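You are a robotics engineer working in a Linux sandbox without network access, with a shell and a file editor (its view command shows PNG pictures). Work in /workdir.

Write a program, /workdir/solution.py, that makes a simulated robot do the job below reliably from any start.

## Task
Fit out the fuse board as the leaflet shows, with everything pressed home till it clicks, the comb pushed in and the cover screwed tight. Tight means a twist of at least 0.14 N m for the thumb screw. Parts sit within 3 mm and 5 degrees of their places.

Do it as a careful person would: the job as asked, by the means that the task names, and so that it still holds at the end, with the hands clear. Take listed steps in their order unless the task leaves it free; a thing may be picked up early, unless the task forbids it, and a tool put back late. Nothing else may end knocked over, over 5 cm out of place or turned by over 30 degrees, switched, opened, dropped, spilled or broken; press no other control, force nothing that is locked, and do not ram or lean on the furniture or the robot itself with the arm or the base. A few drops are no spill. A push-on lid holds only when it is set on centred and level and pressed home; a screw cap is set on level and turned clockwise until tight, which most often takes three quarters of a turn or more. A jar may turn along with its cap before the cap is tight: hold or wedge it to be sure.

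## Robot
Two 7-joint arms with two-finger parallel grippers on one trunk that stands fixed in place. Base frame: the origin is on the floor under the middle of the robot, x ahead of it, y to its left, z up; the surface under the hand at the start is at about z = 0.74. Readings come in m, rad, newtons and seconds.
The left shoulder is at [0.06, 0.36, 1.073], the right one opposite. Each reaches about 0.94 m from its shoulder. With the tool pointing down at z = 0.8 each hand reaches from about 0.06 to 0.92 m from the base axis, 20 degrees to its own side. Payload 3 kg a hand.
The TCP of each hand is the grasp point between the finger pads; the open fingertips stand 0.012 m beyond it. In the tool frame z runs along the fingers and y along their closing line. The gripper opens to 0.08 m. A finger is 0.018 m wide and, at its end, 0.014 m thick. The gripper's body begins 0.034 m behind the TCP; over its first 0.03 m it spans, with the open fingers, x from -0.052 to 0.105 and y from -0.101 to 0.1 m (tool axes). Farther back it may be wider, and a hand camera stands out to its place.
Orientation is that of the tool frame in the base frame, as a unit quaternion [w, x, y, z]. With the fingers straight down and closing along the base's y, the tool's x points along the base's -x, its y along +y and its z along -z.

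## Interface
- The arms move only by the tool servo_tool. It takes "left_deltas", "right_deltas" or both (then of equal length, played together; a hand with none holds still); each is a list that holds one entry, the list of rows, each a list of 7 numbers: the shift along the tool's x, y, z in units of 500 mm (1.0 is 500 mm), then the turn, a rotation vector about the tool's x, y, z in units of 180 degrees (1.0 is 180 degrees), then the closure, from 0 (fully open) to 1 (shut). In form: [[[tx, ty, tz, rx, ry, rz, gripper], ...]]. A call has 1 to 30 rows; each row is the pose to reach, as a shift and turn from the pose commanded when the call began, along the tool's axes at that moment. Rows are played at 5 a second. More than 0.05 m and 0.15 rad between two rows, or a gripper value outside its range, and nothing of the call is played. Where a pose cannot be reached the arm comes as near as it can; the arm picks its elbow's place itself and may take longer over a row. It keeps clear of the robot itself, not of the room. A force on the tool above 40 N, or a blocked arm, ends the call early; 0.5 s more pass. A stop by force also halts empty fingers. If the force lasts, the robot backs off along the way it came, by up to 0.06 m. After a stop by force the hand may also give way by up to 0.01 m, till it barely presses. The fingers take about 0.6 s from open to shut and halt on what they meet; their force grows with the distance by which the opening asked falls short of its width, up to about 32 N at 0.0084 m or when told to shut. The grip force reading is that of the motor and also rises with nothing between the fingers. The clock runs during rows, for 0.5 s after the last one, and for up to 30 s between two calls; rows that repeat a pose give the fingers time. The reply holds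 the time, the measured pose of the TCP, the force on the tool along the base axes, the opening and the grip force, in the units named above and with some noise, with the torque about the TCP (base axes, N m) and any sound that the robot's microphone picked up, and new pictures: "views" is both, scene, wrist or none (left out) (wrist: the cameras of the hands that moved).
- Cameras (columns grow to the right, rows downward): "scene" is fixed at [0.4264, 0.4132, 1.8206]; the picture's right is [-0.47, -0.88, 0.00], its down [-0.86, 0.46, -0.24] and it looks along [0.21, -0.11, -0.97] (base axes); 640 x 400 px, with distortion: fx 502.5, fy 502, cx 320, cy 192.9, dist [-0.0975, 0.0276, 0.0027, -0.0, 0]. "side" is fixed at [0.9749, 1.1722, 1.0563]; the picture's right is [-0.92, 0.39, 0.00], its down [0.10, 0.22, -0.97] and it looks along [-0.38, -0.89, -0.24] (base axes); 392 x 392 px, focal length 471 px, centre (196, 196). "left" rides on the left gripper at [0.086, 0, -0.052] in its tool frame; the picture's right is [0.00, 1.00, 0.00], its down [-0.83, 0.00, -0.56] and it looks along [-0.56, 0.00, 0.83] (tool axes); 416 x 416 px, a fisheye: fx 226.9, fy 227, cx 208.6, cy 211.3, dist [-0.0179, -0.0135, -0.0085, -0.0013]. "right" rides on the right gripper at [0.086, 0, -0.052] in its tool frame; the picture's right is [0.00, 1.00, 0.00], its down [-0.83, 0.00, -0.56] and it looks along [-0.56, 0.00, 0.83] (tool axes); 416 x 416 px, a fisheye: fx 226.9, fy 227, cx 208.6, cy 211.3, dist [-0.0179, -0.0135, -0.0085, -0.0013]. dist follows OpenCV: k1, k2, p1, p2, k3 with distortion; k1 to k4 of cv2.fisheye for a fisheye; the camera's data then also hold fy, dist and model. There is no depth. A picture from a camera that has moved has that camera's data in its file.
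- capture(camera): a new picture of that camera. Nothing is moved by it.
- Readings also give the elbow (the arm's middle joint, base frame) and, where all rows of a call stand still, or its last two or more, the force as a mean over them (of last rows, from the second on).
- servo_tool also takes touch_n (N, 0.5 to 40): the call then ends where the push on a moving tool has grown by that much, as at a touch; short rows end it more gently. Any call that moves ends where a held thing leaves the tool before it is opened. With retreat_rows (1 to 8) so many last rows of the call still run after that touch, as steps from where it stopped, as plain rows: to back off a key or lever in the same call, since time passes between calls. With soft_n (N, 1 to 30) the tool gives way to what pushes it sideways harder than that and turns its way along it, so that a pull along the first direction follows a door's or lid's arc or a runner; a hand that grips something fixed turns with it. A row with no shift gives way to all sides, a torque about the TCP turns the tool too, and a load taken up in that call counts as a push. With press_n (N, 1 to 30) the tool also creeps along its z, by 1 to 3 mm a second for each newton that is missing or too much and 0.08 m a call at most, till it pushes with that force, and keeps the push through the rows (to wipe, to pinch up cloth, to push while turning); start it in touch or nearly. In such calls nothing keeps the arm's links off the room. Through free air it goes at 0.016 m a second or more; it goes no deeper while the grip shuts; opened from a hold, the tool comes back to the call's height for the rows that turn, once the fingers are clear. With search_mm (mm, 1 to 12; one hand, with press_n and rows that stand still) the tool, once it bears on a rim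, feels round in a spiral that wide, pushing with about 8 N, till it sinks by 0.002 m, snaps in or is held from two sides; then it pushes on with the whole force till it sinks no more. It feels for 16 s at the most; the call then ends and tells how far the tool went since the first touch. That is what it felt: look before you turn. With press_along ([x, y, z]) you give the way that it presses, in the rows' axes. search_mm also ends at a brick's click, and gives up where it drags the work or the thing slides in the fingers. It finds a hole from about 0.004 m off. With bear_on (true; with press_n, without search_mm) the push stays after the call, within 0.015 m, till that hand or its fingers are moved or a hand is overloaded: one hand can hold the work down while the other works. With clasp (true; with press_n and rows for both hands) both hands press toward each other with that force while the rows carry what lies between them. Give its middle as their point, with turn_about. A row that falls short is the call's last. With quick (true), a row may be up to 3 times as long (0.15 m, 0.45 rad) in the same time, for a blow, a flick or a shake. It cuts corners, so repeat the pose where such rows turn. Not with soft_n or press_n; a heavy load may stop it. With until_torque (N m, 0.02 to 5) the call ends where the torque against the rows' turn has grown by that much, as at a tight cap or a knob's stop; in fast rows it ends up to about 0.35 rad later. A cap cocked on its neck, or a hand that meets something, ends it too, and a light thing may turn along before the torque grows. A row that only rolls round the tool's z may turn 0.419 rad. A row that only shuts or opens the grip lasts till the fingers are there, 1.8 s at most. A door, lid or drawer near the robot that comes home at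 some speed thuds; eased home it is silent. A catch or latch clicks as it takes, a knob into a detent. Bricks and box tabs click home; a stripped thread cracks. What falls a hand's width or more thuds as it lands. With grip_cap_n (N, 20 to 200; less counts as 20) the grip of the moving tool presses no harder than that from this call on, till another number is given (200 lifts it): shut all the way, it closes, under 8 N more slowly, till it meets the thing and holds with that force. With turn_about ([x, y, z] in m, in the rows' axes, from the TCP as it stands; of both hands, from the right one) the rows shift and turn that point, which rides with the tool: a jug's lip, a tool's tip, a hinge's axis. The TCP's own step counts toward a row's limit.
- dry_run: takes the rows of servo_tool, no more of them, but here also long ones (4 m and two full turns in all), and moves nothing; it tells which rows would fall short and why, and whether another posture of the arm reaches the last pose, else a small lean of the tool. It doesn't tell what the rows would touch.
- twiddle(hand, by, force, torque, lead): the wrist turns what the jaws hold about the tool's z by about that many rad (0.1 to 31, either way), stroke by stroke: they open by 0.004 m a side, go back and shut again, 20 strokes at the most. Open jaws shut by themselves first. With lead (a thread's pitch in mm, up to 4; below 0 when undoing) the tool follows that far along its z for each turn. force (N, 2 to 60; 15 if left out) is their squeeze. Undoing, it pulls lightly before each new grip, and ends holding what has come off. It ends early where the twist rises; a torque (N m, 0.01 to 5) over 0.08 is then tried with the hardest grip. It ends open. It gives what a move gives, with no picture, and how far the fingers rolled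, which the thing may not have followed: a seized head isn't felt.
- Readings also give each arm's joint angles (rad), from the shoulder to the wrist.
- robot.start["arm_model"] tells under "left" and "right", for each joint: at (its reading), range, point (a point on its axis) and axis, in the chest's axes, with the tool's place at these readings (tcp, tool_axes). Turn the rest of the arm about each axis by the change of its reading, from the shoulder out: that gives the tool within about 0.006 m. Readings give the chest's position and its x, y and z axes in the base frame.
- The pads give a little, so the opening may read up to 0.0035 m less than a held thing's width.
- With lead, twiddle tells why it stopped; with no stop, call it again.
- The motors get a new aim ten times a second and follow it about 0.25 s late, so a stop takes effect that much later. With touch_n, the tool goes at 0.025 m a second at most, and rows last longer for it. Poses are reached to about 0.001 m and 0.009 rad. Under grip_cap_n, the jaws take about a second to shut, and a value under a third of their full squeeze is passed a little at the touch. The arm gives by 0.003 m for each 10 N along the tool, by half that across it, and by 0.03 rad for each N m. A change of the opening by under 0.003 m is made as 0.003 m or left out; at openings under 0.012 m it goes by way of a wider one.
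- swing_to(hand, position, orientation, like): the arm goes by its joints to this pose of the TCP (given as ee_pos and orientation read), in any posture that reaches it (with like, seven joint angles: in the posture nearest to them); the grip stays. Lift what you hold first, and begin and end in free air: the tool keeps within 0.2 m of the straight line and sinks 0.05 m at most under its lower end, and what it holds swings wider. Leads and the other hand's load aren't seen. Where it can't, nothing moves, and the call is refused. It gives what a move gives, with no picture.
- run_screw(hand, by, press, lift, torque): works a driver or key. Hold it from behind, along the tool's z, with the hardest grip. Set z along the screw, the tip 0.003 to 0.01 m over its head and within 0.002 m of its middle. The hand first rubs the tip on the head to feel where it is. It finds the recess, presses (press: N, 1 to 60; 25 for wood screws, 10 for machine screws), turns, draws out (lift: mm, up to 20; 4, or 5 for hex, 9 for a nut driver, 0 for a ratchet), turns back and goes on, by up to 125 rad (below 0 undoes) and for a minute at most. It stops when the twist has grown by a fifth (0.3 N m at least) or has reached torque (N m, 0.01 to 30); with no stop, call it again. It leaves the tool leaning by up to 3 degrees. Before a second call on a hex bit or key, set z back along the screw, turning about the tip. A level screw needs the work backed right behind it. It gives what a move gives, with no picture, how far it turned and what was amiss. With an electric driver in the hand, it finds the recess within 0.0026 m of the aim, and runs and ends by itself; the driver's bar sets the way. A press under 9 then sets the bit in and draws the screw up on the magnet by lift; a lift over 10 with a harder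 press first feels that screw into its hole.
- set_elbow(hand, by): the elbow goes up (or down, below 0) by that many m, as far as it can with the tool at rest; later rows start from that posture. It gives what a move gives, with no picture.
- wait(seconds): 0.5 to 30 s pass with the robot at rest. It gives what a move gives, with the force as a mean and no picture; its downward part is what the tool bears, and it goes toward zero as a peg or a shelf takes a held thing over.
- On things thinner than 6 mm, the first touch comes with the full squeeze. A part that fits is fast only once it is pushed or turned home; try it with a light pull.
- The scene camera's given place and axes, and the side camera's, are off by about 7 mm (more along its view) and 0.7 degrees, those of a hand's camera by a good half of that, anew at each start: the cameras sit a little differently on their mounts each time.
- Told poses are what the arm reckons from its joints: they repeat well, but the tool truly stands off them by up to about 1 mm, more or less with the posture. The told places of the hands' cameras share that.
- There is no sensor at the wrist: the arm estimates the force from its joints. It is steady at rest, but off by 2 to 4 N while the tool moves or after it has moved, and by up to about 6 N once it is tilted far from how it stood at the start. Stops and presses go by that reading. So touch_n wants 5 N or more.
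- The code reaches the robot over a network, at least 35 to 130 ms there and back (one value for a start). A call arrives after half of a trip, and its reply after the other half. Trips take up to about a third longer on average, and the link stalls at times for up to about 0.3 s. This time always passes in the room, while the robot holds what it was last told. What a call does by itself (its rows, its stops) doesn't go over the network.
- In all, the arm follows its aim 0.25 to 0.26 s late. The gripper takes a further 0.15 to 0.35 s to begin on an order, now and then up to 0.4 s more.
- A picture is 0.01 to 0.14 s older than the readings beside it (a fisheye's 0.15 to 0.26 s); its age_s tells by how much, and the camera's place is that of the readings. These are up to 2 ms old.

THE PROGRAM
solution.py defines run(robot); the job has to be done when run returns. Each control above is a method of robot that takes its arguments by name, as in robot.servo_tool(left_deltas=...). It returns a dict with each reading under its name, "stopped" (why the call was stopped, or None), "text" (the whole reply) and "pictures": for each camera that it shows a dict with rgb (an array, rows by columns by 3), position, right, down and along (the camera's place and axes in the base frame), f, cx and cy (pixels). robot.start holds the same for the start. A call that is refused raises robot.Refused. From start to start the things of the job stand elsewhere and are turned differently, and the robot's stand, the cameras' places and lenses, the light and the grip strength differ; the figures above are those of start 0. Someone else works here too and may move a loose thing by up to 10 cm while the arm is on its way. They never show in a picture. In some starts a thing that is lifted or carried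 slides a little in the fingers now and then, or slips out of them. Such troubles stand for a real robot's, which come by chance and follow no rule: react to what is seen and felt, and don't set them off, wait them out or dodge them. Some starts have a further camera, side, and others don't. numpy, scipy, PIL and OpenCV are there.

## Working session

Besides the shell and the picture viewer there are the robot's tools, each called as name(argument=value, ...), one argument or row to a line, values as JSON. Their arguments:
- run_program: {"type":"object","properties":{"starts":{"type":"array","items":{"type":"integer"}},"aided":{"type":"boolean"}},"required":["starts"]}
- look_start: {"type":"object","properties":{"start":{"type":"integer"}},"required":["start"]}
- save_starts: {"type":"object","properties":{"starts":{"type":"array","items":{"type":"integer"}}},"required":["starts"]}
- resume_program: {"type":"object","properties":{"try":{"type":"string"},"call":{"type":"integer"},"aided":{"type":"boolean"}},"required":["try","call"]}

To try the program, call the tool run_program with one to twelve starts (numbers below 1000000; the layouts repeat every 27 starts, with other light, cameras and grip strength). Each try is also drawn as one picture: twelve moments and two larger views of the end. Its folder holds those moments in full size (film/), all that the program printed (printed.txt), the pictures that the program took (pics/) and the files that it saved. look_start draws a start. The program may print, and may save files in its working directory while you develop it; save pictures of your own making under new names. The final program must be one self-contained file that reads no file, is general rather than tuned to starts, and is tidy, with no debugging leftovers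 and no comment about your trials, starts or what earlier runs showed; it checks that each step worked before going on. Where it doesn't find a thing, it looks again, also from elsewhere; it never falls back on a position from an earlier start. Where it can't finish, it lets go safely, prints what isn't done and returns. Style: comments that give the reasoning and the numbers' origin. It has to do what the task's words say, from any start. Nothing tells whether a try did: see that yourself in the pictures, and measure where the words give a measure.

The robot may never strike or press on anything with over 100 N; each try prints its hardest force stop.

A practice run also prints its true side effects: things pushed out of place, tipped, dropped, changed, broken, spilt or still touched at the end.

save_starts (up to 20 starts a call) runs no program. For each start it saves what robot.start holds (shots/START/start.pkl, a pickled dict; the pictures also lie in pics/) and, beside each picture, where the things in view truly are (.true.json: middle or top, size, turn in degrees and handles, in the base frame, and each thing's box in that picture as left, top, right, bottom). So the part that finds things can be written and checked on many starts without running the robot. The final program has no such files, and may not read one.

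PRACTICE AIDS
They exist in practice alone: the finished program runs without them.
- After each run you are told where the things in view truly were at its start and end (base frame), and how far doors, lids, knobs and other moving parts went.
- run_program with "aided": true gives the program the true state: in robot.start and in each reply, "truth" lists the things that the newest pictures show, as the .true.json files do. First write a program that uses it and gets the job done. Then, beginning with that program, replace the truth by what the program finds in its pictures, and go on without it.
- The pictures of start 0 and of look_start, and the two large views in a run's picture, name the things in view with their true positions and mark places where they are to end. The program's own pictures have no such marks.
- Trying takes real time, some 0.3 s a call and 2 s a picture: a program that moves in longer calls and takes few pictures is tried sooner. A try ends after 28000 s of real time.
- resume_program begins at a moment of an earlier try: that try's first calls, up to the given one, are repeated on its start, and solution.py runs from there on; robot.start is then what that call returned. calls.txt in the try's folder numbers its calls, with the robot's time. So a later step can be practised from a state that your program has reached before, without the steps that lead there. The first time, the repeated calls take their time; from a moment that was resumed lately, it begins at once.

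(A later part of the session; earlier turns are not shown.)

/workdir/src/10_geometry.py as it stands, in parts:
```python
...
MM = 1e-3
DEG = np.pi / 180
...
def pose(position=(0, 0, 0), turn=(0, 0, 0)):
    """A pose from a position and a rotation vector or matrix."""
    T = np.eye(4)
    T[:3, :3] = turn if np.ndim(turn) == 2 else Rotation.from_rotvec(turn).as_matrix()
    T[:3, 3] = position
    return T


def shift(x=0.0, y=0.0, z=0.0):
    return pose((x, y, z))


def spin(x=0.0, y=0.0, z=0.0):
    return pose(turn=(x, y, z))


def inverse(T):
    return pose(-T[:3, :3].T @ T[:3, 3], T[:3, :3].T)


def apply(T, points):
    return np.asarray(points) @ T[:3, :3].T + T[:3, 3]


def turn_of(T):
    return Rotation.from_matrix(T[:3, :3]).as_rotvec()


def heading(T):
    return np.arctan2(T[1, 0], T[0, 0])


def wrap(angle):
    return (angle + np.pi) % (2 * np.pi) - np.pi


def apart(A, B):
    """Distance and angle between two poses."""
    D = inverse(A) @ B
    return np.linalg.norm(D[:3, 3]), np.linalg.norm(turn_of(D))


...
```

View /workdir/start0/pics/000_scene.png

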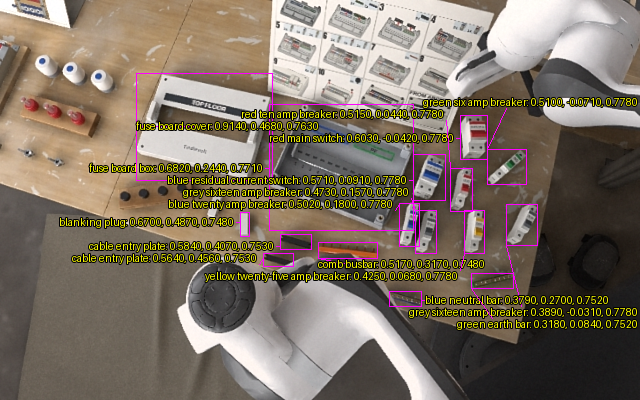

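```bash
cd /workdir; cat runs/008_start0/printed.txt | cut -c1-260 | head -80; ls runs/008_start0 runs/008_start0/film; cat runs/008_start0/calls.txt | cut -c1-200 | tail -50
```

```text
 l t2.4 p [ 549.7  149.4 1000. ] err [-0.3 -0.6  0. ] [4. 0. 2.] f [0.  0.9 0.8] tq [-0.19  0.11 -0.1 ] o 0.0306 0.1  
 r t5.4 p [ 499.9 -300.6 1049.4] err [-0.1 -0.6 -0.6] [1. 1. 6.] f [ 0.7  0.5 -1.1] tq [-0.27  0.2  -0.09] o 0.08 0.1  
 r t7.8 p [ 549.9  -50.6 1050.1] err [-0.1 -0.6  0.1] [-2.  1. -3.] f [ 1.3  0.8 -0.6] tq [-0.29  0.09  0.14] o 0.08 0.1  
 l t10.2 p [ 549.4  150.  1000.1] err [-0.6  0.   0.1] [ 3. -1. -1.] f [-1.2 -1.9  0.6] tq [ 0.18 -0.18 -0.03] o 0.0306 0.0  
 l t12.6 p [ 549.7  149.6 1000.4] err [-0.3 -0.4  0.4] [ 6. -0.  3.] f [-0.1 -1.6  0.1] tq [ 0.25  0.1  -0.27] o 0.0306 0.1  
 l t17.1 p [ 550.5  150.2 1000.2] err [0.5 0.2 0.2] [-4.  2.  1.] f [-0.9 -2.5 -0.3] tq [ 0.23 -0.09 -0.08] o 0.0306 0.1  
 l t19.4 p [ 550.   149.6 1000.5] err [ 0.  -0.4  0.5] [ 0.  3. -1.] f [0.3 1.  1.2] tq [-0.12  0.07 -0.26] o 0.0306 0.1  
 r t22.8 p [ 399.5 -400.1 1050. ] err [-0.5 -0.1  0. ] [ 6. -4. -2.] f [-0.2  1.5  0. ] tq [-0.27  0.13 -0.17] o 0.08 0.0  
 l t23.6 p [-33.2 205.  259.9] err [-0.1 -0.2  0.1] [-2. -2.  0.] f [ 2.  -0.6 -0.6] tq [ 0.01  0.25 -0.08] o 0.0306 0.2  
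 l t27.6 p [ -0.6  -0.3 160. ] err [-0.6 -0.3  0.2] [4. 0. 5.] f [1.6 1.7 0.1] tq [-0.01  0.1  -0.02] o 0.0306 0.1  
 l t29.4 p [-0.1 -0.4 39.7] err [-0.1 -0.4 -0.3] [ 0. -0.  2.] f [ 1.7 -0.6  0.7] tq [-0.03  0.22 -0.09] o 0.0306 0.1  
  fix l t30.4 p [-0.2 -0.1 40.6] err [-0.3 -0.4  0.3] [1. 2. 3.] f [ 1.  -1.2 -0.1] tq [-0.12  0.15 -0.12] o 0.0306 0.1  
  fix l t31.4 p [-0.1  0.6 39.5] err [-0.4  0.1 -0.2] [1. 2. 3.] f [ 2.1 -1.2  0.8] tq [ 0.07  0.06 -0.03] o 0.0306 0.1  
  fix l t32.4 p [ 0.1 -0.2 39.5] err [-0.4 -0.1 -0.7] [1. 2. 4.] f [ 1.7 -0.2  0.2] tq [-0.14  0.19 -0.07] o 0.0306 0.0  
   left over [ 0.07 -0.21 -0.5 ] 0.0005
 l t33.6 p [ 0.1 -0.1 16.9] err [ 0.1 -0.1 -0.1] [-0. -0.  1.] f [-0.2 -1.3  1.6] tq [ 0.01 -0.23 -0.32] o 0.0306 0.0  
   left over [ 0.14 -0.14 -0.1 ] 0.0005
grip l t35.7 p [-0.  -0.1 17. ] err [-0.  -0.1  0. ] [-0. -0.  1.] f [-0.3 -1.4  1.6] tq [ 0.01 -0.24 -0.33] o 0.0112 32.2  
 l t37.1 p [ 216.  -213.5  120. ] err [-0.2 -0.9  0.2] [2. 1. 1.] f [ 1.8 -0.5 -0.9] tq [ 0.04  0.11 -0.19] o 0.0 21.7 stopped in row 3 (left hand): the held thing left the tool; the commanded pose is now the measured one {'stopped in row 3 (left hand)': 'the 
 l t39.9 p [-53.   65.8 118.5] err [-1.  -0.2 -1.3] [-8.  1.  0.] f [1.5 0.2 0.1] tq [-0.05 -0.13 -0.08] o 0.0 21.7  
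 l t41.3 p [-52.2  65.8  29.7] err [-0.2 -0.2 -0.3] [-4.  1. -2.] f [ 1.  -1.   1.8] tq [ 0.02 -0.01 -0.18] o 0.0 21.7  
  fix l t42.3 p [-52.2  65.8  30. ] err [-0.4 -0.4 -0.3] [-8.  3. -3.] f [ 1.  -1.   1.8] tq [ 0.01  0.   -0.18] o 0.0 21.8  
  fix l t43.3 p [-51.8  66.1  30. ] err [-0.2 -0.3 -0.3] [ 2. -1. -3.] f [ 0.7 -1.1  0.2] tq [0.05 0.03 0.01] o 0.0 22.2  
  fix l t44.4 p [-51.9  66.1  29.9] err [-0.2 -0.2 -0.4] [-2.  1. -3.] f [1.3 0.1 0.6] tq [-0.04  0.12 -0.3 ] o 0.0 21.8  
   left over [ 0.08  0.14 -0.1 ] 0.004
    TRUE blue neutral bar [ 198.2 -127.3    5.8] -145.0 tilt 90 [0.74, 0.752]
down l t45.7 p [-51.9  66.3  28.5] err [-0.2 -0.  -0.3] [-2.  1. -3.] f [ 0.7 -0.4  0.9] tq [ 0.02 -0.01 -0.16] o 0.0 21.9  
down l t46.9 p [-51.9  66.1  26.8] err [-0.2 -0.2 -0.5] [ 3.  1. -3.] f [ 0.8 -0.9  1.2] tq [ 0.08  0.09 -0.22] o 0.0 20.9  
down l t48.2 p [-52.   66.2  26. ] err [-0.2 -0.1  0.2] [ 5.  2. -3.] f [ 0.9 -0.3  2.3] tq [ 0.01  0.08 -0.24] o 0.0 22.1  
down l t49.4 p [-52.   66.1  24.5] err [-0.2 -0.3  0.2] [ 5.  2. -3.] f [ 1.8 -2.5  2.8] tq [ 0.3   0.1  -0.16] o 0.0 21.4  
down l t50.6 p [-52.4  66.2  23.2] err [-0.7 -0.2  0.4] [ 7.  2. -3.] f [ 1.6 -0.6  3.2] tq [ 0.18  0.02 -0.19] o 0.0 21.6  
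down l t51.8 p [-52.4  66.   21.9] err [-0.6 -0.3  0.6] [ 9.  1. -5.] f [ 0.6 -0.9  4. ] tq [ 0.21 -0.12  0.  ] o 0.0 22.0  
down l t53.1 p [-52.5  66.1  21. ] err [-0.7 -0.2  1.2] [11.  2. -5.] f [ 0.2 -3.3  5.3] tq [ 0.33 -0.18 -0.04] o 0.0 21.7  
down l t54.3 p [-52.5  66.1  20.9] err [-0.7 -0.2  2.6] [11.  2. -5.] f [ 1.  -4.3  7.6] tq [ 0.32 -0.2  -0.05] o 0.0 21.8  
down l t55.5 p [-52.5  66.1  20.9] err [-0.7 -0.2  4.1] [11.  2. -5.] f [ 1.7 -5.   9.5] tq [ 0.32 -0.2  -0.04] o 0.0 21.7  
down l t56.7 p [-52.5  66.7  20.8] err [-0.8  0.3  5.5] [10.  3. -5.] f [ 1.6 -5.  11.9] tq [ 0.23 -0.27 -0.07] o 0.0 21.9  
down l t58.0 p [-52.5  66.7  20.7] err [-0.8  0.3  6.9] [10.  3. -5.] f [ 1.5 -4.3 13.6] tq [ 0.18 -0.3  -0.04] o 0.0 21.5  
down l t59.2 p [-52.5  66.7  20.6] err [-0.8  0.3  8.3] [10.  5. -3.] f [ 2.8 -6.  17.4] tq [ 0.19 -0.29 -0.06] o 0.0 21.8  
clock: 59.2
left_ee_pos: [0.7648, 0.226, 0.7608]
left_orientation: [0.004, -0.34, 0.941, -0.003]
left_force: [-6.0, 2.8, 17.4]
left_mean force: [-5.97, 2.72, 17.27]
left_ft_torque: [-0.33, 0.1, -0.06]
left_opening: 0.0
left_finger_force: 21.8
left_joint angles: [-0.122, 1.005, 0.393, 1.419, -0.464, 0.801, 1.121]
left_elbow: [0.369, 0.366, 1.178]
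right_ee_pos: [0.3991, -0.4003, 1.0505]
right_orientation: [0.001, 0.0, 1.0, 0.002]
right_force: [-0.4, -0.1, 0.3]
right_mean force: [-0.48, -0.06, 0.2]
right_ft_torque: [-0.31, 0.09, -0.07]
right_opening: 0.08
right_finger_force: 0.1
right_joint angles: [-0.248, -0.637, 0.124, 2.723, 0.089, 1.052, -0.192]
right_elbow: [-0.0559, -0.3199, 1.376]
left joints allow a turn about the tool's z of: [5.061, -1.571]
chest position: [-0.0005, 0.0, 1.0732]
chest axes: [[1.0, 0.0, 0.0006], [0.0, 1.0, 0.0001], [-0.0006, -0.0001, 1.0]]
    TRUE fuse board box [-0.3 -0.1 30.8] -140.0 tilt 0 [0.74, 0.802]
    TRUE blue neutral bar [ 198.2 -127.3    5.8] -145.0 tilt 90 [0.74, 0.752]
 l t60.5 p [-52.5  66.8  20.9] err [-0.   0.1 -5.7] [-3. -1. -2.] f [-1.  -1.   6.5] tq [ 0.14 -0.26 -0.04] o 0.0 21.9  
 l t62.8 p [-52.6  66.7  21.1] err [-0.1  0.1 -5.5] [-3. -1. -2.] f [ 0.7 -0.9  0.4] tq [ 0.13 -0.08 -0.14] o 0.025 0.0  
 l t64.4 p [-52.5  67.6  98.1] err [-0.   0.9 -8.5] [-10.  -5.   0.] f [0.1 0.2 0.7] tq [-0.2  -0.16 -0.31] o 0.025 0.1  
    TRUE fuse board box [-0.3 -0.1 30.8] -140.0 tilt 0 [0.74, 0.802]
    TRUE blue neutral bar [ 198.2 -127.3    5.8] -145.0 tilt 90 [0.74, 0.752]
runs/008_start0:
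calls.txt
film
film.png
pics
printed.txt
solution.py

runs/008_start0/film:
00_0s.png
01_5s.png
02_13s.png
03_19s.png
04_28s.png
05_34s.png
06_40s.png
07_46s.png
08_52s.png
09_58s.png
10_64s.png
11_65s.png
1 2.4 s servo_tool
2 5.4 s servo_tool
3 7.8 s servo_tool
4 8.0 s capture
5 10.2 s servo_tool
6 10.3 s capture
7 12.6 s servo_tool
8 12.7 s capture
9 17.1 s servo_tool
10 17.2 s capture
11 19.4 s servo_tool
12 19.6 s capture
13 22.8 s servo_tool
14 23.6 s servo_tool
15 27.6 s servo_tool
16 29.4 s servo_tool
17 30.4 s servo_tool
18 31.4 s servo_tool
19 32.4 s servo_tool
20 32.5 s capture
21 33.6 s servo_tool
22 33.7 s capture
23 35.7 s servo_tool
24 35.8 s capture
25 37.1 s servo_tool
26 39.9 s servo_tool
27 41.3 s servo_tool
28 42.3 s servo_tool
29 43.3 s servo_tool
30 44.4 s servo_tool
31 44.5 s capture
32 45.7 s servo_tool
33 46.9 s servo_tool
34 48.2 s servo_tool
35 49.4 s servo_tool
36 50.6 s servo_tool
37 51.8 s servo_tool
38 53.1 s servo_tool
39 54.3 s servo_tool
40 55.5 s servo_tool
41 56.7 s servo_tool
42 58.0 s servo_tool
43 59.2 s servo_tool
44 59.3 s capture
45 60.5 s servo_tool
46 62.8 s servo_tool
47 64.4 s servo_tool
48 64.5 s capture
```

```bash
cd /workdir; cat > dev/hand2.py <<'EOF'
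np.set_printoptions(precision=4,suppress=True,linewidth=200)
def quat_mat(q): return Rotation.from_quat([q[1],q[2],q[3],q[0]]).as_matrix()
def mat_quat(R):
    q=Rotation.from_matrix(R).as_quat(); return [float(q[3]),*map(float,q[:3])]
DOWN=spin(y=np.pi)
SEEN=set()
class Hand:
    def __init__(s,robot,side):
        s.robot=robot; s.side=side; s.take(robot.start); s.cmd=s.T.copy(); s.grip=1.0 if robot.start[side+'_finger_force']>5 else 1-s.open/.08; s.frame=np.eye(4)
    def take(s,r):
        s.r=r; s.T=pose(r[s.side+'_ee_pos'],quat_mat(r[s.side+'_orientation']))
        s.f=np.array(r.get(s.side+'_mean force',r[s.side+'_force'])); s.tq=np.array(r[s.side+'_ft_torque']); s.q=np.array(r[s.side+'_joint angles']); s.open=r[s.side+'_opening']
    def log(s,tag=''):
        r=s.r; F=s.frame; M=inverse(F)@s.T
        extra=[l for l in r['text'].split('\n') if not l.startswith(('left_','right_','chest','left j','right j','clock'))]
        print(f"{tag} {s.side[0]} t{r['clock']:.1f} p",np.round(M[:3,3]*1e3,1),'err',np.round(F[:3,:3].T@(s.T[:3,3]-s.cmd[:3,3])*1e3,1),np.round(F[:3,:3].T@turn_of(s.T@inverse(s.cmd))*1e3,0),'f',np.round(F[:3,:3].T@s.f,1),'tq',np.round(F[:3,:3].T@s.tq,2),'o',s.open,r[s.side+'_finger_force'],extra or '')
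    def go(s,T=None,opening=None,step=0.04,hold=0,tag='',n=None,quiet=False,**kw):
        T=s.cmd if T is None else T
        if opening is not None: s.grip=1-opening/0.08
        while True:
            D=inverse(s.cmd)@T; d=D[:3,3]; w=turn_of(D)
            m=n or max(1,int(np.ceil(max(np.linalg.norm(d)/step,np.linalg.norm(w)/0.14))))
            rows=[[*map(float,d*k/m/0.5),*map(float,w*k/m/np.pi),float(s.grip)] for k in range(1,m+1)]
            rows+=[rows[-1]]*hold
            r=s.robot.servo_tool(**{s.side+'_deltas':[rows[:30]]},**kw); s.take(r)
            l=np.array(rows[:30][-1]); s.cmd=s.cmd@pose(l[:3]*.5,l[3:6]*np.pi)
            if not quiet or r['stopped']: s.log(tag)
            if r['stopped'] or 'press_n' in kw or 'soft_n' in kw: s.cmd=s.T.copy(); break
            if len(rows)<=30: break
        return r
    def exact(s,T,**kw):
        r=s.go(T,hold=1,quiet=True,**kw)
        for k in range(2):
            d,a=apart(s.T,T)
            if d<0.0004 and a<0.004 or d>0.003 or r['stopped']: break
            r=s.go(T@inverse(s.T)@s.cmd,hold=1,tag='  fix',quiet=True)
        s.log('exact')
        return r
    def sync(s): s.cmd=s.T.copy()
    def pic(s): return s.robot.capture(camera=s.side)
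    def over(s,T,z=0.90,**kw):
        up=lambda X:pose([X[0,3],X[1,3],max(z,X[2,3])],X[:3,:3])
        r=s.go(up(s.cmd),quiet=True,step=kw.get('step',.04))
        if r['stopped']: return r
        return s.go(up(T),quiet=True,**kw)
def at(x,y,yaw): return pose((x,y,.7402),(0,0,yaw*DEG))
def tool(x,y,z,yaw): return pose((x*MM,y*MM,z*MM),(0,0,yaw*DEG))@DOWN
def truth(r,*names):
    for t in r.get('truth',[]):
        if not names or any(n in t['name'] for n in names):
            print('    TRUE',t['name'],np.round(apply(inverse(BOX),t['centre'])*1e3,1),round(wrap(t['yaw']*DEG-heading(BOX))/DEG,1),'tilt',t['tilt'],t['foot_top_z'])
BOX=at(.6818,.2437,-140.28)
EOF
cat > dev/e3.py <<'EOF'
def run(robot):
    L=Hand(robot,'left'); R=Hand(robot,'right')
    R.go(pose((.4,-.4,1.05),(0,0,0))@DOWN)
    for name,bar,x in (('neutral',at(.3796,.2691,-134.13),-52.1),('earth',at(.318,.084,-106),52.1)):
        L.frame=bar
        L.over(bar@tool(0,0,17,180),opening=0.03)
        L.exact(bar@tool(0,0,17,180))
        L.go(opening=0,hold=4,tag='grip'); L.pic()
        for k in range(10):
            r=L.go(shift(z=.01)@L.cmd,step=.005,tag='lift',views='wrist')
            if r['stopped']: break
        if r['stopped']:
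            truth(L.pic(),name); continue
        L.frame=BOX
        r=L.over(BOX@tool(x,66.1,60,180),z=.86,step=.02)
        L.exact(BOX@tool(x,66.1,30,180)); truth(L.pic(),name)
        for k in range(24):
            r=L.go(shift(z=-.0015)@L.cmd,hold=2,tag='down')
            if L.f[2]>28 or r['stopped']: break
        truth(L.pic(),name,'box')
        L.go(shift(z=.01)@L.cmd,hold=2)
        L.go(opening=.025,hold=3)
        L.go(shift(z=.08)@L.cmd,hold=2); truth(L.pic(),name,'box')
EOF
cat src/10_geometry.py dev/hand2.py dev/e3.py > solution.py
```

```text
(no output)
```

run_program(
  starts=[0],
  aided=true,
)

```text
start 0: the program ran to its end; ended at 117 s after 90 calls; force stops 1, the hardest at 40 N; side effects: none; picture: runs/009_start0/film.png
truly, at the start (base frame, m): fuse board box middle [0.682, 0.244, 0.771], turned -140.0 degrees; comb busbar middle [0.517, 0.317, 0.748], turned -125.0 degrees; cable entry plate middle [0.564, 0.456, 0.753], turned -135.0 degrees; cable entry plate middle [0.584, 0.407, 0.753], turned -134.0 degrees; fuse board cover middle [0.914, 0.468, 0.763], turned -132.0 degrees; red main switch middle [0.603, -0.042, 0.778], turned -117.0 degrees; blue residual current switch middle [0.571, 0.091, 0.778], turned -140.0 degrees; yellow twenty-five amp breaker middle [0.425, 0.068, 0.778], turned -129.0 degrees; blue twenty amp breaker middle [0.502, 0.18, 0.778], turned -132.0 degrees; grey sixteen amp breaker middle [0.389, -0.031, 0.778], turned -149.0 degrees; grey sixteen amp breaker middle [0.473, 0.157, 0.778], turned -135.0 degrees; red ten amp breaker middle [0.515, 0.044, 0.778], turned -134.0 degrees; green six amp breaker middle [0.51, -0.071, 0.778], turned -169.0 degrees; blue neutral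 bar middle [0.379, 0.27, 0.752], turned -134.0 degrees; green earth bar middle [0.318, 0.084, 0.752], turned -106.0 degrees; blanking plug middle [0.67, 0.487, 0.748], turned -116.0 degrees
truly, at the end (base frame, m): fuse board box middle [0.686, 0.243, 0.771], turned -140.0 degrees; comb busbar middle [0.517, 0.317, 0.748], turned -125.0 degrees; cable entry plate middle [0.564, 0.456, 0.753], turned -135.0 degrees; cable entry plate middle [0.584, 0.407, 0.753], turned -134.0 degrees; fuse board cover middle [0.914, 0.468, 0.763], turned -132.0 degrees; red main switch middle [0.603, -0.042, 0.778], turned -117.0 degrees; blue residual current switch middle [0.571, 0.091, 0.778], turned -140.0 degrees; yellow twenty-five amp breaker middle [0.425, 0.068, 0.778], turned -129.0 degrees; blue twenty amp breaker middle [0.502, 0.18, 0.778], turned -132.0 degrees; grey sixteen amp breaker middle [0.389, -0.031, 0.778], turned -149.0 degrees; grey sixteen amp breaker middle [0.473, 0.157, 0.778], turned -135.0 degrees; red ten amp breaker middle [0.515, 0.044, 0.778], turned -134.0 degrees; green six amp breaker middle [0.51, -0.071, 0.778], turned -169.0 degrees; blue neutral bar middle [0.768, 0.225, 0.757], turned -140.0 degrees; green earth bar middle [0.641, 0.172, 0.756], turned -146.0 degrees; blanking plug middle [0.67, 0.487, 0.748], turned -116.0 degrees
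 [-2.  1.  0.] f [1.5 0.3 1. ] tq [-0.06  0.14 -0.06] o 0.0 23.3 
down l t97.1 p [51.8 67.2 25.2] err [-0.8  0.6 -0.2] [-2.  1.  0.] f [ 0.3 -0.3  1.4] tq [ 0.05 -0.05  0.01] o 0.0 23.6 
down l t98.3 p [52.2 66.4 24.2] err [-0.5 -0.3  0.3] [-2.  1.  0.] f [ 1.1 -0.3  0.2] tq [-0.13  0.   -0.18] o 0.0 23.6 
down l t99.5 p [52.2 66.3 22.7] err [-0.4 -0.3  0.3] [-2.  1.  0.] f [ 1.2 -0.8 -0.4] tq [ 0.01  0.02 -0.16] o 0.0 23.5 
down l t100.8 p [52.5 66.2 21.3] err [-0.1 -0.4  0.4] [-1.  3.  0.] f [ 3.3 -0.4  0.7] tq [-0.03  0.14  0.04] o 0.0 23.3 
down l t102.0 p [52.5 66.2 21.2] err [-0.1 -0.4  1.8] [-1.  3.  0.] f [ 4.2 -1.6  4.1] tq [-0.05  0.13  0.01] o 0.0 23.3 
down l t103.2 p [52.5 66.2 21.1] err [-0.1 -0.4  3.2] [-1.  3.  0.] f [ 4.8 -2.3  6.3] tq [-0.05  0.12  0.03] o 0.0 23.2 
down l t104.4 p [52.5 66.2 21. ] err [-0.1 -0.4  4.6] [-1.  3.  0.] f [ 5.9 -3.8 10.4] tq [-0.07  0.09  0.04] o 0.0 23.4 
down l t105.6 p [52.5 66.2 20.9] err [-0.1 -0.4  6. ] [-1.  3.  0.] f [ 6.6 -4.6 12.7] tq [-0.07  0.09  0.04] o 0.0 23.7 
down l t106.9 p [52.5 66.2 20.9] err [-0.1 -0.4  7.5] [1. 2. 0.] f [ 7.1 -5.4 14.8] tq [-0.08  0.09  0.05] o 0.0 23.5 
down l t108.1 p [52.4 66.5 20.8] err [-0.3 -0.2  8.9] [1. 2. 2.] f [ 7.2 -6.3 19.1] tq [-0.07 -0.01  0.08] o 0.0 23.5 
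down l t109.3 p [52.3 66.7 20.6] err [-0.4  0.  10.2] [1. 2. 2.] f [ 7.8 -7.4 21.5] tq [-0.13 -0.03  0.03] o 0.0 23.7 
down l t110.5 p [51.4 67.4 20.4] err [-1.2  0.7 11.5] [3. 3. 2.] f [ 6.5 -8.5 25.9] tq [ 0.03 -0.23 -0.02] o 0.0 23.3 
down l t111.8 p [51.4 67.4 20.3] err [-1.3  0.8 12.9] [5. 2. 2.] f [ 7.1 -8.7 28. ] tq [ 0.01 -0.23 -0.01] o 0.0 23.2 
    TRUE fuse board box [-2.8  3.2 30.8] 0.3 tilt 0 [0.74, 0.802]
    TRUE green earth bar [76.9 31.9 15.8] -8.7 tilt 180 [0.744, 0.768]
 l t113.1 p [51.4 67.4 20.8] err [-1.3  0.8  3.4] [1. 2. 2.] f [ 0.7 -0.7 10.5] tq [-0.08 -0.16  0.04] o 0.0 23.9 
 l t115.1 p [51.8 67.6 21.3] err [-0.8  0.9  3.9] [-2.  1.  2.] f [ 0.9 -0.6  3.6] tq [-0.01 -0.02 -0.22] o 0.02 0.0 ['stops so far: 1, the hardest at 40 N', 'stopped in row 1 (left hand): the force on the tool passed its limit at 40 N (the readings are from after the stop); the commanded pose is now the measured one']
 l t116.6 p [ 51.4  67.3 101.8] err [-0.5 -0.3  0.5] [0. 0. 0.] f [1.4 0.1 0.2] tq [-0.18  0.16 -0.14] o 0.025 0.1 ['stops so far: 1, the hardest at 40 N']
    TRUE fuse board box [-2.8  3.2 30.8] 0.3 tilt 0 [0.74, 0.802]
    TRUE green earth bar [77.2 29.1 15.8] -5.7 tilt 180 [0.744, 0.768]
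```

```bash
cd /workdir; cat runs/009_start0/printed.txt | cut -c1-300 | head -85
```

```text
 r t3.0 p [ 399.8 -400.3 1049.3] err [-0.2 -0.3 -0.7] [ 4. -2.  0.] f [ 0.7  1.  -0.8] tq [-0.17  0.25 -0.07] o 0.08 0.1 
exact l t9.9 p [-0.2  0.2 16.5] err [-0.4  0.4 -0.5] [-2. -6. -4.] f [ 0.6 -0.   0.6] tq [-0.13 -0.07 -0.02] o 0.0298 0.1 
grip l t12.0 p [-0.1  0.3 16.5] err [-0.3  0.5 -0.5] [-5.  4. -4.] f [-0.8 -0.7  0.3] tq [ 0.01 -0.31 -0.09] o 0.0112 32.2 
lift l t13.3 p [-0.2 -0.4 27. ] err [-0.4 -0.1  0. ] [-5.  4. -4.] f [ 0.6  0.3 -0.6] tq [-0.21 -0.01 -0.08] o 0.0112 31.9 
lift l t14.6 p [-0.1  0.1 37.1] err [-0.3  0.3  0.1] [-5.  4. -2.] f [-0.6 -0.3 -0.4] tq [ 0.02 -0.12 -0.23] o 0.0112 32.3 
lift l t15.6 p [ 0.1 -0.3 46.5] err [-0.1 -0.1 -0.5] [-5.  4. -2.] f [ 1.4 -0.3 -0.6] tq [-0.02  0.23 -0.33] o 0.0112 32.0 
lift l t16.8 p [ 0.2 -0.2 57.3] err [ 0.  -0.   0.3] [-5.  4. -4.] f [ 0.9  1.2 -2.3] tq [-0.2   0.1  -0.12] o 0.0112 31.8 
lift l t18.1 p [ 0.3 -0.4 67. ] err [ 0.1 -0.1  0. ] [-5.  4. -4.] f [1.1 0.3 0.8] tq [-0.11  0.04 -0.11] o 0.0112 31.8 
lift l t19.3 p [-0.  -0.6 77. ] err [-0.2 -0.4  0. ] [-5.  4. -4.] f [ 1.1  0.7 -0.3] tq [-0.19 -0.03 -0.27] o 0.0112 31.8 
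lift l t20.3 p [ 0.7 -0.4 86.7] err [ 0.5 -0.2 -0.3] [-5.  4. -4.] f [ 1.1 -0.2 -0.9] tq [-0.06  0.06 -0.34] o 0.0112 31.9 
lift l t21.5 p [ 0.8 -0.5 97.2] err [ 0.6 -0.3  0.2] [-5.  4. -4.] f [ 0.1 -1.6 -0.9] tq [ 0.1  -0.16 -0.16] o 0.0112 31.6 
lift l t22.8 p [  0.5  -0.4 107.3] err [ 0.3 -0.1  0.3] [-5.  4. -4.] f [ 3.  -0.8 -1.2] tq [ 0.02  0.4  -0.23] o 0.0112 32.6 
lift l t24.0 p [  0.5  -0.6 116.7] err [ 0.3 -0.4 -0.3] [-5.  4. -4.] f [ 0.8 -0.6 -1.1] tq [ 0.    0.14 -0.22] o 0.0112 31.4 
exact l t32.9 p [-52.1  66.1  30.2] err [ 0.8 -0.1  0.5] [ 2. -1.  1.] f [1.2 0.5 1.6] tq [-0.12  0.2   0.01] o 0.0112 31.8 
    TRUE blue neutral bar [-52.6  65.4  25.8] 0.3 tilt 0 [0.753, 0.778]
down l t34.3 p [-52.   65.9  28.1] err [ 0.9 -0.3 -0.1] [ 2. -1.  1.] f [0.9 0.8 1.6] tq [-0.01  0.01  0.03] o 0.0112 32.0 
down l t35.5 p [-52.1  66.1  27.1] err [ 0.7 -0.1  0.4] [ 2. -1.  1.] f [0.6 0.2 0.2] tq [ 0.01  0.15 -0.12] o 0.0112 31.0 
down l t36.7 p [-52.2  65.9  25.7] err [ 0.6 -0.3  0.5] [ 2. -1.  1.] f [ 1.7 -0.6  0.5] tq [ 0.1   0.23 -0.15] o 0.0112 31.9 
down l t38.0 p [-52.4  66.   23.5] err [ 0.4 -0.2 -0.2] [3. 1. 1.] f [ 2.  -0.6  0.5] tq [-0.07  0.09 -0.26] o 0.0112 31.8 
down l t39.2 p [-52.4  65.9  22.5] err [ 0.5 -0.3  0.3] [3. 1. 1.] f [ 1.8 -0.7  0.4] tq [ 0.    0.1  -0.09] o 0.0112 32.1 
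down l t40.5 p [-52.5  66.1  21.9] err [ 0.4 -0.1  1.2] [3. 1. 1.] f [ 1.4 -1.   2.9] tq [-0.16  0.11 -0.17] o 0.0112 32.3 
down l t41.8 p [-52.6  66.2  21.9] err [ 0.3 -0.   2.7] [1. 2. 1.] f [ 1.8 -1.5  5.4] tq [-0.03  0.17 -0.13] o 0.0112 32.0 
down l t43.0 p [-52.7  66.6  21.8] err [0.2 0.4 4.1] [1. 4. 1.] f [ 2.9 -2.7  9. ] tq [ 0.02  0.13 -0.17] o 0.0112 32.0 
down l t44.2 p [-52.7  66.4  21.6] err [0.1 0.2 5.4] [-1.  4.  1.] f [ 2.6 -2.8  9.7] tq [-0.04  0.05 -0.07] o 0.0112 32.0 
down l t45.4 p [-52.7  66.4  21.6] err [0.1 0.2 6.9] [1. 4. 1.] f [ 3.1 -3.5 11.4] tq [-0.04  0.02 -0.06] o 0.0112 31.6 
down l t46.7 p [-52.8  66.6  21.5] err [0.  0.4 8.3] [1. 4. 1.] f [ 4.4 -5.1 15.2] tq [ 0.24  0.04 -0.09] o 0.0112 31.8 
down l t47.9 p [-53.   66.8  21.5] err [-0.1  0.6  9.8] [3. 3. 1.] f [ 4.9 -5.9 16.8] tq [ 0.37  0.06 -0.08] o 0.0112 32.0 
down l t49.1 p [-53.3  67.7  21.2] err [-0.5  1.5 11. ] [ 6.  4. -1.] f [ 5.5 -6.5 19.3] tq [ 0.17 -0.09 -0.07] o 0.0112 32.1 
down l t50.3 p [-53.5  68.   21. ] err [-0.7  1.8 12.3] [ 6.  4. -1.] f [ 5.3 -4.4 20.9] tq [-0.26 -0.03 -0.27] o 0.0112 32.0 ['heard: snap']
down l t51.6 p [-53.8  68.5  21. ] err [-0.9  2.3 13.8] [ 5.  2. -1.] f [ 5.4 -4.7 22.6] tq [-0.09 -0.15 -0.26] o 0.0114 32.3 ['heard: pop']
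down l t52.8 p [-53.8  68.5  21. ] err [-0.9  2.3 15.3] [ 3.  3. -1.] f [ 4.9 -4.3 25.7] tq [-0.13 -0.2  -0.2 ] o 0.0114 31.7 
down l t54.0 p [-53.8  68.5  21. ] err [-0.9  2.3 16.8] [ 3.  3. -1.] f [ 5.4 -5.1 27.6] tq [-0.14 -0.23 -0.2 ] o 0.0114 32.1 
down l t55.2 p [-53.8  68.5  21. ] err [-0.9  2.3 18.3] [ 4.  5. -1.] f [ 6.7 -6.7 31.3] tq [-0.18 -0.27 -0.2 ] o 0.0114 31.9 
    TRUE fuse board box [-1.9  1.2 30.8] 0.3 tilt 0 [0.74, 0.802]
    TRUE blue neutral bar [-54.2  68.1  15.8] 0.3 tilt 0 [0.744, 0.768]
 l t56.6 p [-53.8  68.4  21. ] err [-1.   2.2  8.3] [ 5.  2. -1.] f [ 0.6  1.1 12.6] tq [-0.01 -0.12 -0.21] o 0.0112 32.0 
 l t59.1 p [-53.6  68.5  21.8] err [-0.7  2.4  9.1] [ 0. -0.  1.] f [0.7 1.4 1.2] tq [-0.09  0.01 -0.05] o 0.0253 0.0 
 l t60.5 p [-52.3  66.1  93.2] err [ 0.5 -0.1  0.5] [ 0. -0.  1.] f [ 0.5 -0.7 -0.2] tq [ 0.12  0.17 -0.11] o 0.0253 0.0 
    TRUE fuse board box [-1.9  1.2 30.8] 0.3 tilt 0 [0.74, 0.802]
    TRUE blue neutral bar [-54.2  68.1  16.8] 0.3 tilt 0 [0.745, 0.769]
exact l t69.9 p [ 0.1 -0.2 16.9] err [ 0.2 -0.6  0.2] [-3. -0. -5.] f [0.6 1.1 1.3] tq [-0.39 -0.05 -0.2 ] o 0.0302 0.1 
grip l t72.1 p [ 0.1 -0.2 16.9] err [ 0.2 -0.6  0.2] [-3. -0.  5.] f [0.8 0.4 1.7] tq [-0.2   0.05 -0.21] o 0.0112 32.3 
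lift l t73.5 p [ 0.1 -0.4 27. ] err [ 0.2 -0.8  0.3] [-3. -0.  2.] f [ 0.6  0.4 -0.8] tq [-0.16  0.03 -0.15] o 0.0112 32.2 
lift l t74.7 p [-0.1 -0.5 36.6] err [ 0.1 -0.9 -0.1] [-3. -0.  2.] f [ 1.3 -1.  -1.6] tq [ 0.02  0.14 -0.2 ] o 0.0112 31.7 
lift l t75.9 p [ 0.3 -0.3 46.8] err [ 0.4 -0.7  0.1] [-3. -0.  5.] f [ 0.6 -0.7 -1.1] tq [-0.06  0.   -0.14] o 0.0112 31.6 
lift l t77.2 p [ 0.1 -0.4 56. ] err [ 0.2 -0.8 -0.7] [-2.  1.  2.] f [-0.5 -0.2 -0.4] tq [ 0.11 -0.03 -0.24] o 0.0112 31.6 
lift l t78.4 p [-0.  -0.3 66.6] err [ 0.1 -0.7 -0.1] [-2.  1.  4.] f [ 1.5  0.2 -0.1] tq [-0.09  0.15 -0.08] o 0.0112 32.2 
lift l t79.6 p [ 0.  0. 77.] err [ 0.1 -0.4  0.3] [-3. -0.  2.] f [-1.1 -1.3 -0.6] tq [ 0.19 -0.14 -0.15] o 0.0112 31.9 
lift l t81.0 p [ 0.2 -0.4 86.4] err [ 0.3 -0.7 -0.3] [-3. -0.  2.] f [-0.   0.8  1.5] tq [-0.2   0.02 -0.15] o 0.0112 31.5 
lift l t82.2 p [ 0.2 -0.4 96.4] err [ 0.3 -0.7 -0.3] [-3. -0.  2.] f [ 2.8 -0.8 -1.8] tq [-0.07  0.4  -0.08] o 0.0112 32.0 
lift l t83.5 p [  0.3  -0.2 106.7] err [ 0.4 -0.6  0. ] [-3. -0.  2.] f [ 1.5 -0.6 -0.7] tq [ 0.11  0.16 -0.22] o 0.0112 31.8 
lift l t84.7 p [  0.3  -0.3 116.7] err [ 0.4 -0.7  0. ] [-3. -0.  2.] f [ 1.1  0.1 -0.7] tq [0.01 0.08 0.  ] o 0.0112 32.3 
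 l t89.8 p [ 60.7  63.2 119.7] err [ 8.6 -2.9 -0.1] [-6.  0.  9.] f [1.6 0.  0.5] tq [-0.01  0.15 -0.14] o 0.0 23.7 ['stopped in row 19 (left hand): the held thing left the tool; the commanded pose is now the measured one']
exact l t93.3 p [51.7 66.8 29.7] err [-0.9  0.1 -0.2] [-2.  1.  0.] f [-0.5 -1.  -0.3] tq [ 0.12 -0.07 -0.07] o 0.0 23.1 
    TRUE green earth bar [77.8 29.8 15.8] -8.7 tilt 180 [0.744, 0.768]
down l t94.6 p [51.8 66.8 28.8] err [-0.8  0.1  0.4] [-2.  1.  0.] f [ 1.3 -0.4  0.2] tq [-0.04  0.14 -0.12] o 0.0 23.6 
down l t95.9 p [52.  66.9 26.4] err [-0.7  0.3 -0.5] [-2.  1.  0.] f [1.5 0.3 1. ] tq [-0.06  0.14 -0.06] o 0.0 23.3 
down l t97.1 p [51.8 67.2 25.2] err [-0.8  0.6 -0.2] [-2.  1.  0.] f [ 0.3 -0.3  1.4] tq [ 0.05 -0.05  0.01] o 0.0 23.6 
down l t98.3 p [52.2 66.4 24.2] err [-0.5 -0.3  0.3] [-2.  1.  0.] f [ 1.1 -0.3  0.2] tq [-0.13  0.   -0.18] o 0.0 23.6 
down l t99.5 p [52.2 66.3 22.7] err [-0.4 -0.3  0.3] [-2.  1.  0.] f [ 1.2 -0.8 -0.4] tq [ 0.01  0.02 -0.16] o 0.0 23.5 
down l t100.8 p [52.5 66.2 21.3] err [-0.1 -0.4  0.4] [-1.  3.  0.] f [ 3.3 -0.4  0.7] tq [-0.03  0.14  0.04] o 0.0 23.3 
down l t102.0 p [52.5 66.2 21.2] err [-0.1 -0.4  1.8] [-1.  3.  0.] f [ 4.2 -1.6  4.1] tq [-0.05  0.13  0.01] o 0.0 23.3 
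down l t103.2 p [52.5 66.2 21.1] err [-0.1 -0.4  3.2] [-1.  3.  0.] f [ 4.8 -2.3  6.3] tq [-0.05  0.12  0.03] o 0.0 23.2 
down l t104.4 p [52.5 66.2 21. ] err [-0.1 -0.4  4.6] [-1.  3.  0.] f [ 5.9 -3.8 10.4] tq [-0.07  0.09  0.04] o 0.0 23.4 
down l t105.6 p [52.5 66.2 20.9] err [-0.1 -0.4  6. ] [-1.  3.  0.] f [ 6.6 -4.6 12.7] tq [-0.07  0.09  0.04] o 0.0 23.7 
down l t106.9 p [52.5 66.2 20.9] err [-0.1 -0.4  7.5] [1. 2. 0.] f [ 7.1 -5.4 14.8] tq [-0.08  0.09  0.05] o 0.0 23.5 
down l t108.1 p [52.4 66.5 20.8] err [-0.3 -0.2  8.9] [1. 2. 2.] f [ 7.2 -6.3 19.1] tq [-0.07 -0.01  0.08] o 0.0 23.5 
down l t109.3 p [52.3 66.7 20.6] err [-0.4  0.  10.2] [1. 2. 2.] f [ 7.8 -7.4 21.5] tq [-0.13 -0.03  0.03] o 0.0 23.7 
down l t110.5 p [51.4 67.4 20.4] err [-1.2  0.7 11.5] [3. 3. 2.] f [ 6.5 -8.5 25.9] tq [ 0.03 -0.23 -0.02] o 0.0 23.3 
down l t111.8 p [51.4 67.4 20.3] err [-1.3  0.8 12.9] [5. 2. 2.] f [ 7.1 -8.7 28. ] tq [ 0.01 -0.23 -0.01] o 0.0 23.2 
    TRUE fuse board box [-2.8  3.2 30.8] 0.3 tilt 0 [0.74, 0.802]
    TRUE green earth bar [76.9 31.9 15.8] -8.7 tilt 180 [0.744, 0.768]
 l t113.1 p [51.4 67.4 20.8] err [-1.3  0.8  3.4] [1. 2. 2.] f [ 0.7 -0.7 10.5] tq [-0.08 -0.16  0.04] o 0.0 23.9 
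 l t115.1 p [51.8 67.6 21.3] err [-0.8  0.9  3.9] [-2.  1.  2.] f [ 0.9 -0.6  3.6] tq [-0.01 -0.02 -0.22] o 0.02 0.0 ['stops so far: 1, the hardest at 40 N', 'stopped in row 1 (left hand): the force on the tool passed its limit at 40 N (the readings are from after the stop); the commanded pose is no
 l t116.6 p [ 51.4  67.3 101.8] err [-0.5 -0.3  0.5] [0. 0. 0.] f [1.4 0.1 0.2] tq [-0.18  0.16 -0.14] o 0.025 0.1 ['stops so far: 1, the hardest at 40 N']
    TRUE fuse board box [-2.8  3.2 30.8] 0.3 tilt 0 [0.74, 0.802]
    TRUE green earth bar [77.2 29.1 15.8] -5.7 tilt 180 [0.744, 0.768]
```

View /workdir/runs/009_start0/film.png

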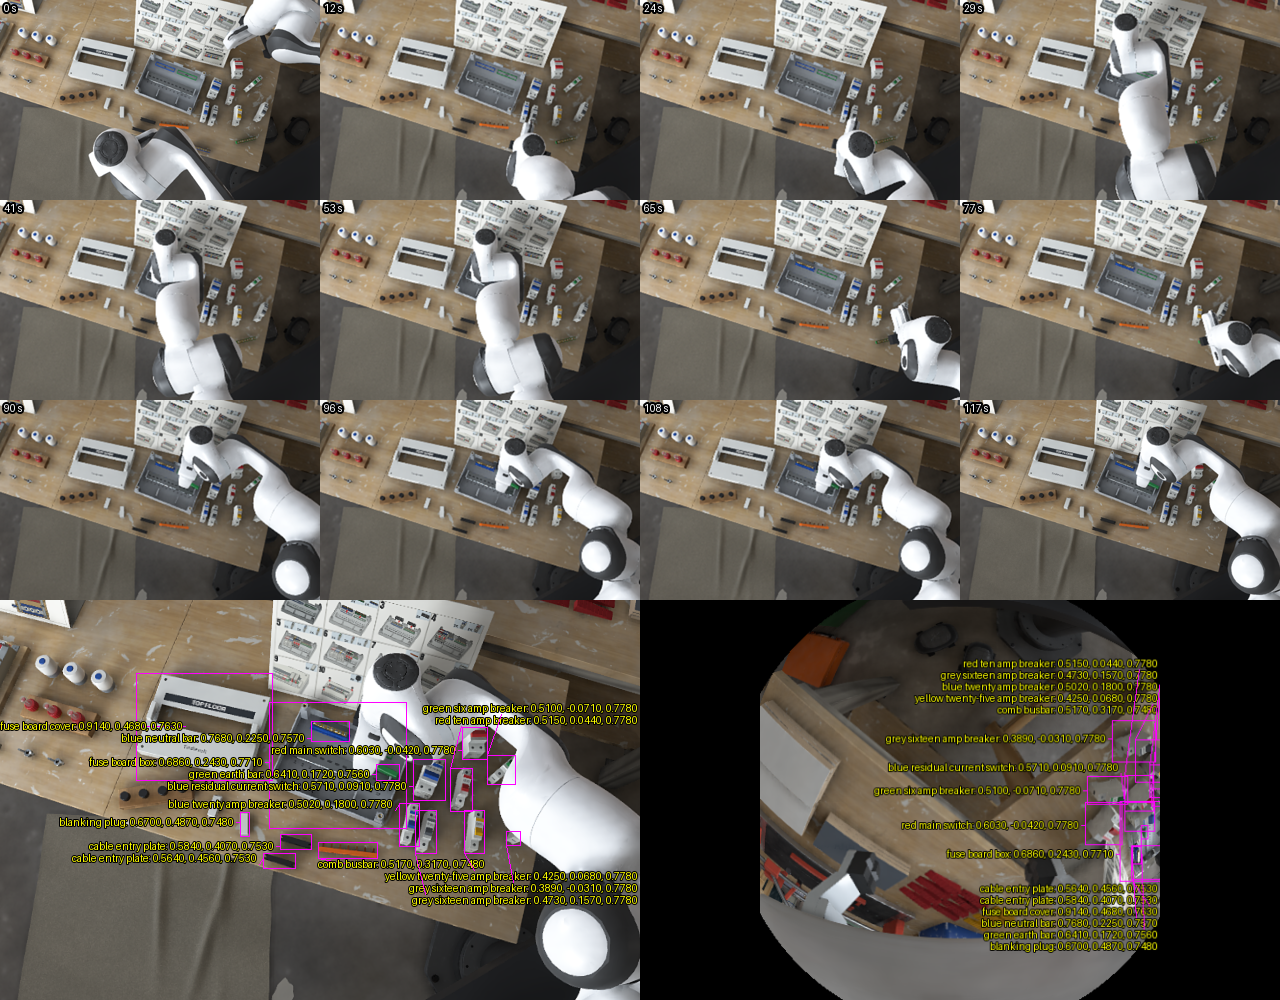

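```bash
cd /workdir; cat > dev/e4.py <<'EOF'
def find(r,name,near=None):
    c=[t for t in r.get('truth',[]) if name in t['name']]
    if near is not None: c.sort(key=lambda t:np.linalg.norm(np.array(t['centre'])-near))
    return c[0] if c else None
def run(robot):
    L=Hand(robot,'left'); R=Hand(robot,'right')
    R.go(pose((.4,-.4,1.05),(0,0,0))@DOWN,quiet=True)
    tr=robot.start
    for name,z,yaw,op in (('neutral',17,180,.028),('yellow',60,180,.062),('comb',14,180,.03),('entry',18,90,.078),('main',60,180,.062),('earth',17,180,.028),('red ten',60,180,.062),('blanking',14,180,.062)):
        t=find(tr,name)
        if t is None: print('no',name); continue
        F=at(*t['centre'][:2],t['yaw'])
        if name=='comb': F=F@shift(y=-.006)
        L.frame=F
        L.over(F@tool(0,0,z,yaw),opening=op)
        r=L.go(F@tool(0,0,100,yaw),hold=1,quiet=True,views='wrist')
        t2=find(r,name,np.array(t['centre']))
        if t2 is None or np.linalg.norm(np.array(t2['centre'])-t['centre'])>.002:
            print('MOVED',name,t['centre'],t['yaw'],t2 and (t2['centre'],t2['yaw'])); continue
        r=L.go(F@tool(0,0,z,yaw),hold=1,quiet=True)
        if r['stopped']: L.sync(); continue
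        r=L.go(opening=0,hold=4,quiet=True,views='wrist')
        def rel(r):
            t=find(r,name,L.T[:3,3])
            if t is None: return None
            return np.round(apply(inverse(L.T),t['centre'])*1e3,0),round(wrap(t['yaw']*DEG-heading(L.T))/DEG),t['tilt']
        r0=rel(r); print('GRIP',name,round(r['clock'],1),L.open,r['left_finger_force'],r0)
        G=L.cmd.copy(); lost=False
        for k,d in enumerate([(0,0,.05),(0,0,.12),(0.1,0,.12),(0.1,.15,.12),(0,0,.12),(0,0,.01)]):
            r=L.go(shift(*d)@G,step=.03,hold=1,quiet=True,views='wrist')
            r1=rel(r)
            if r['stopped']:
                p=L.T[:3,3].copy(); r=robot.wait(seconds=1); r=robot.capture(camera='scene'); t=find(r,name,p)
                print('  LOST leg',k,'hand',np.round(p,3),'thing',t and (t['centre'],t['yaw'],t['tilt'])); lost=True; break
            if r1 is None or np.abs(r1[0]-r0[0]).max()>1.5 or abs(r1[1]-r0[1])>1 or abs(r1[2]-r0[2])>1:
                print('  SLID leg',k,round(r['clock'],1),L.open,r1); r0=r1 or r0
        if not lost:
            L.go(G,touch_n=6,quiet=True)
        L.go(opening=op,hold=3,quiet=True); L.sync()
EOF
cat src/10_geometry.py dev/hand2.py dev/e4.py > solution.py
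```

```text
(no output)
```

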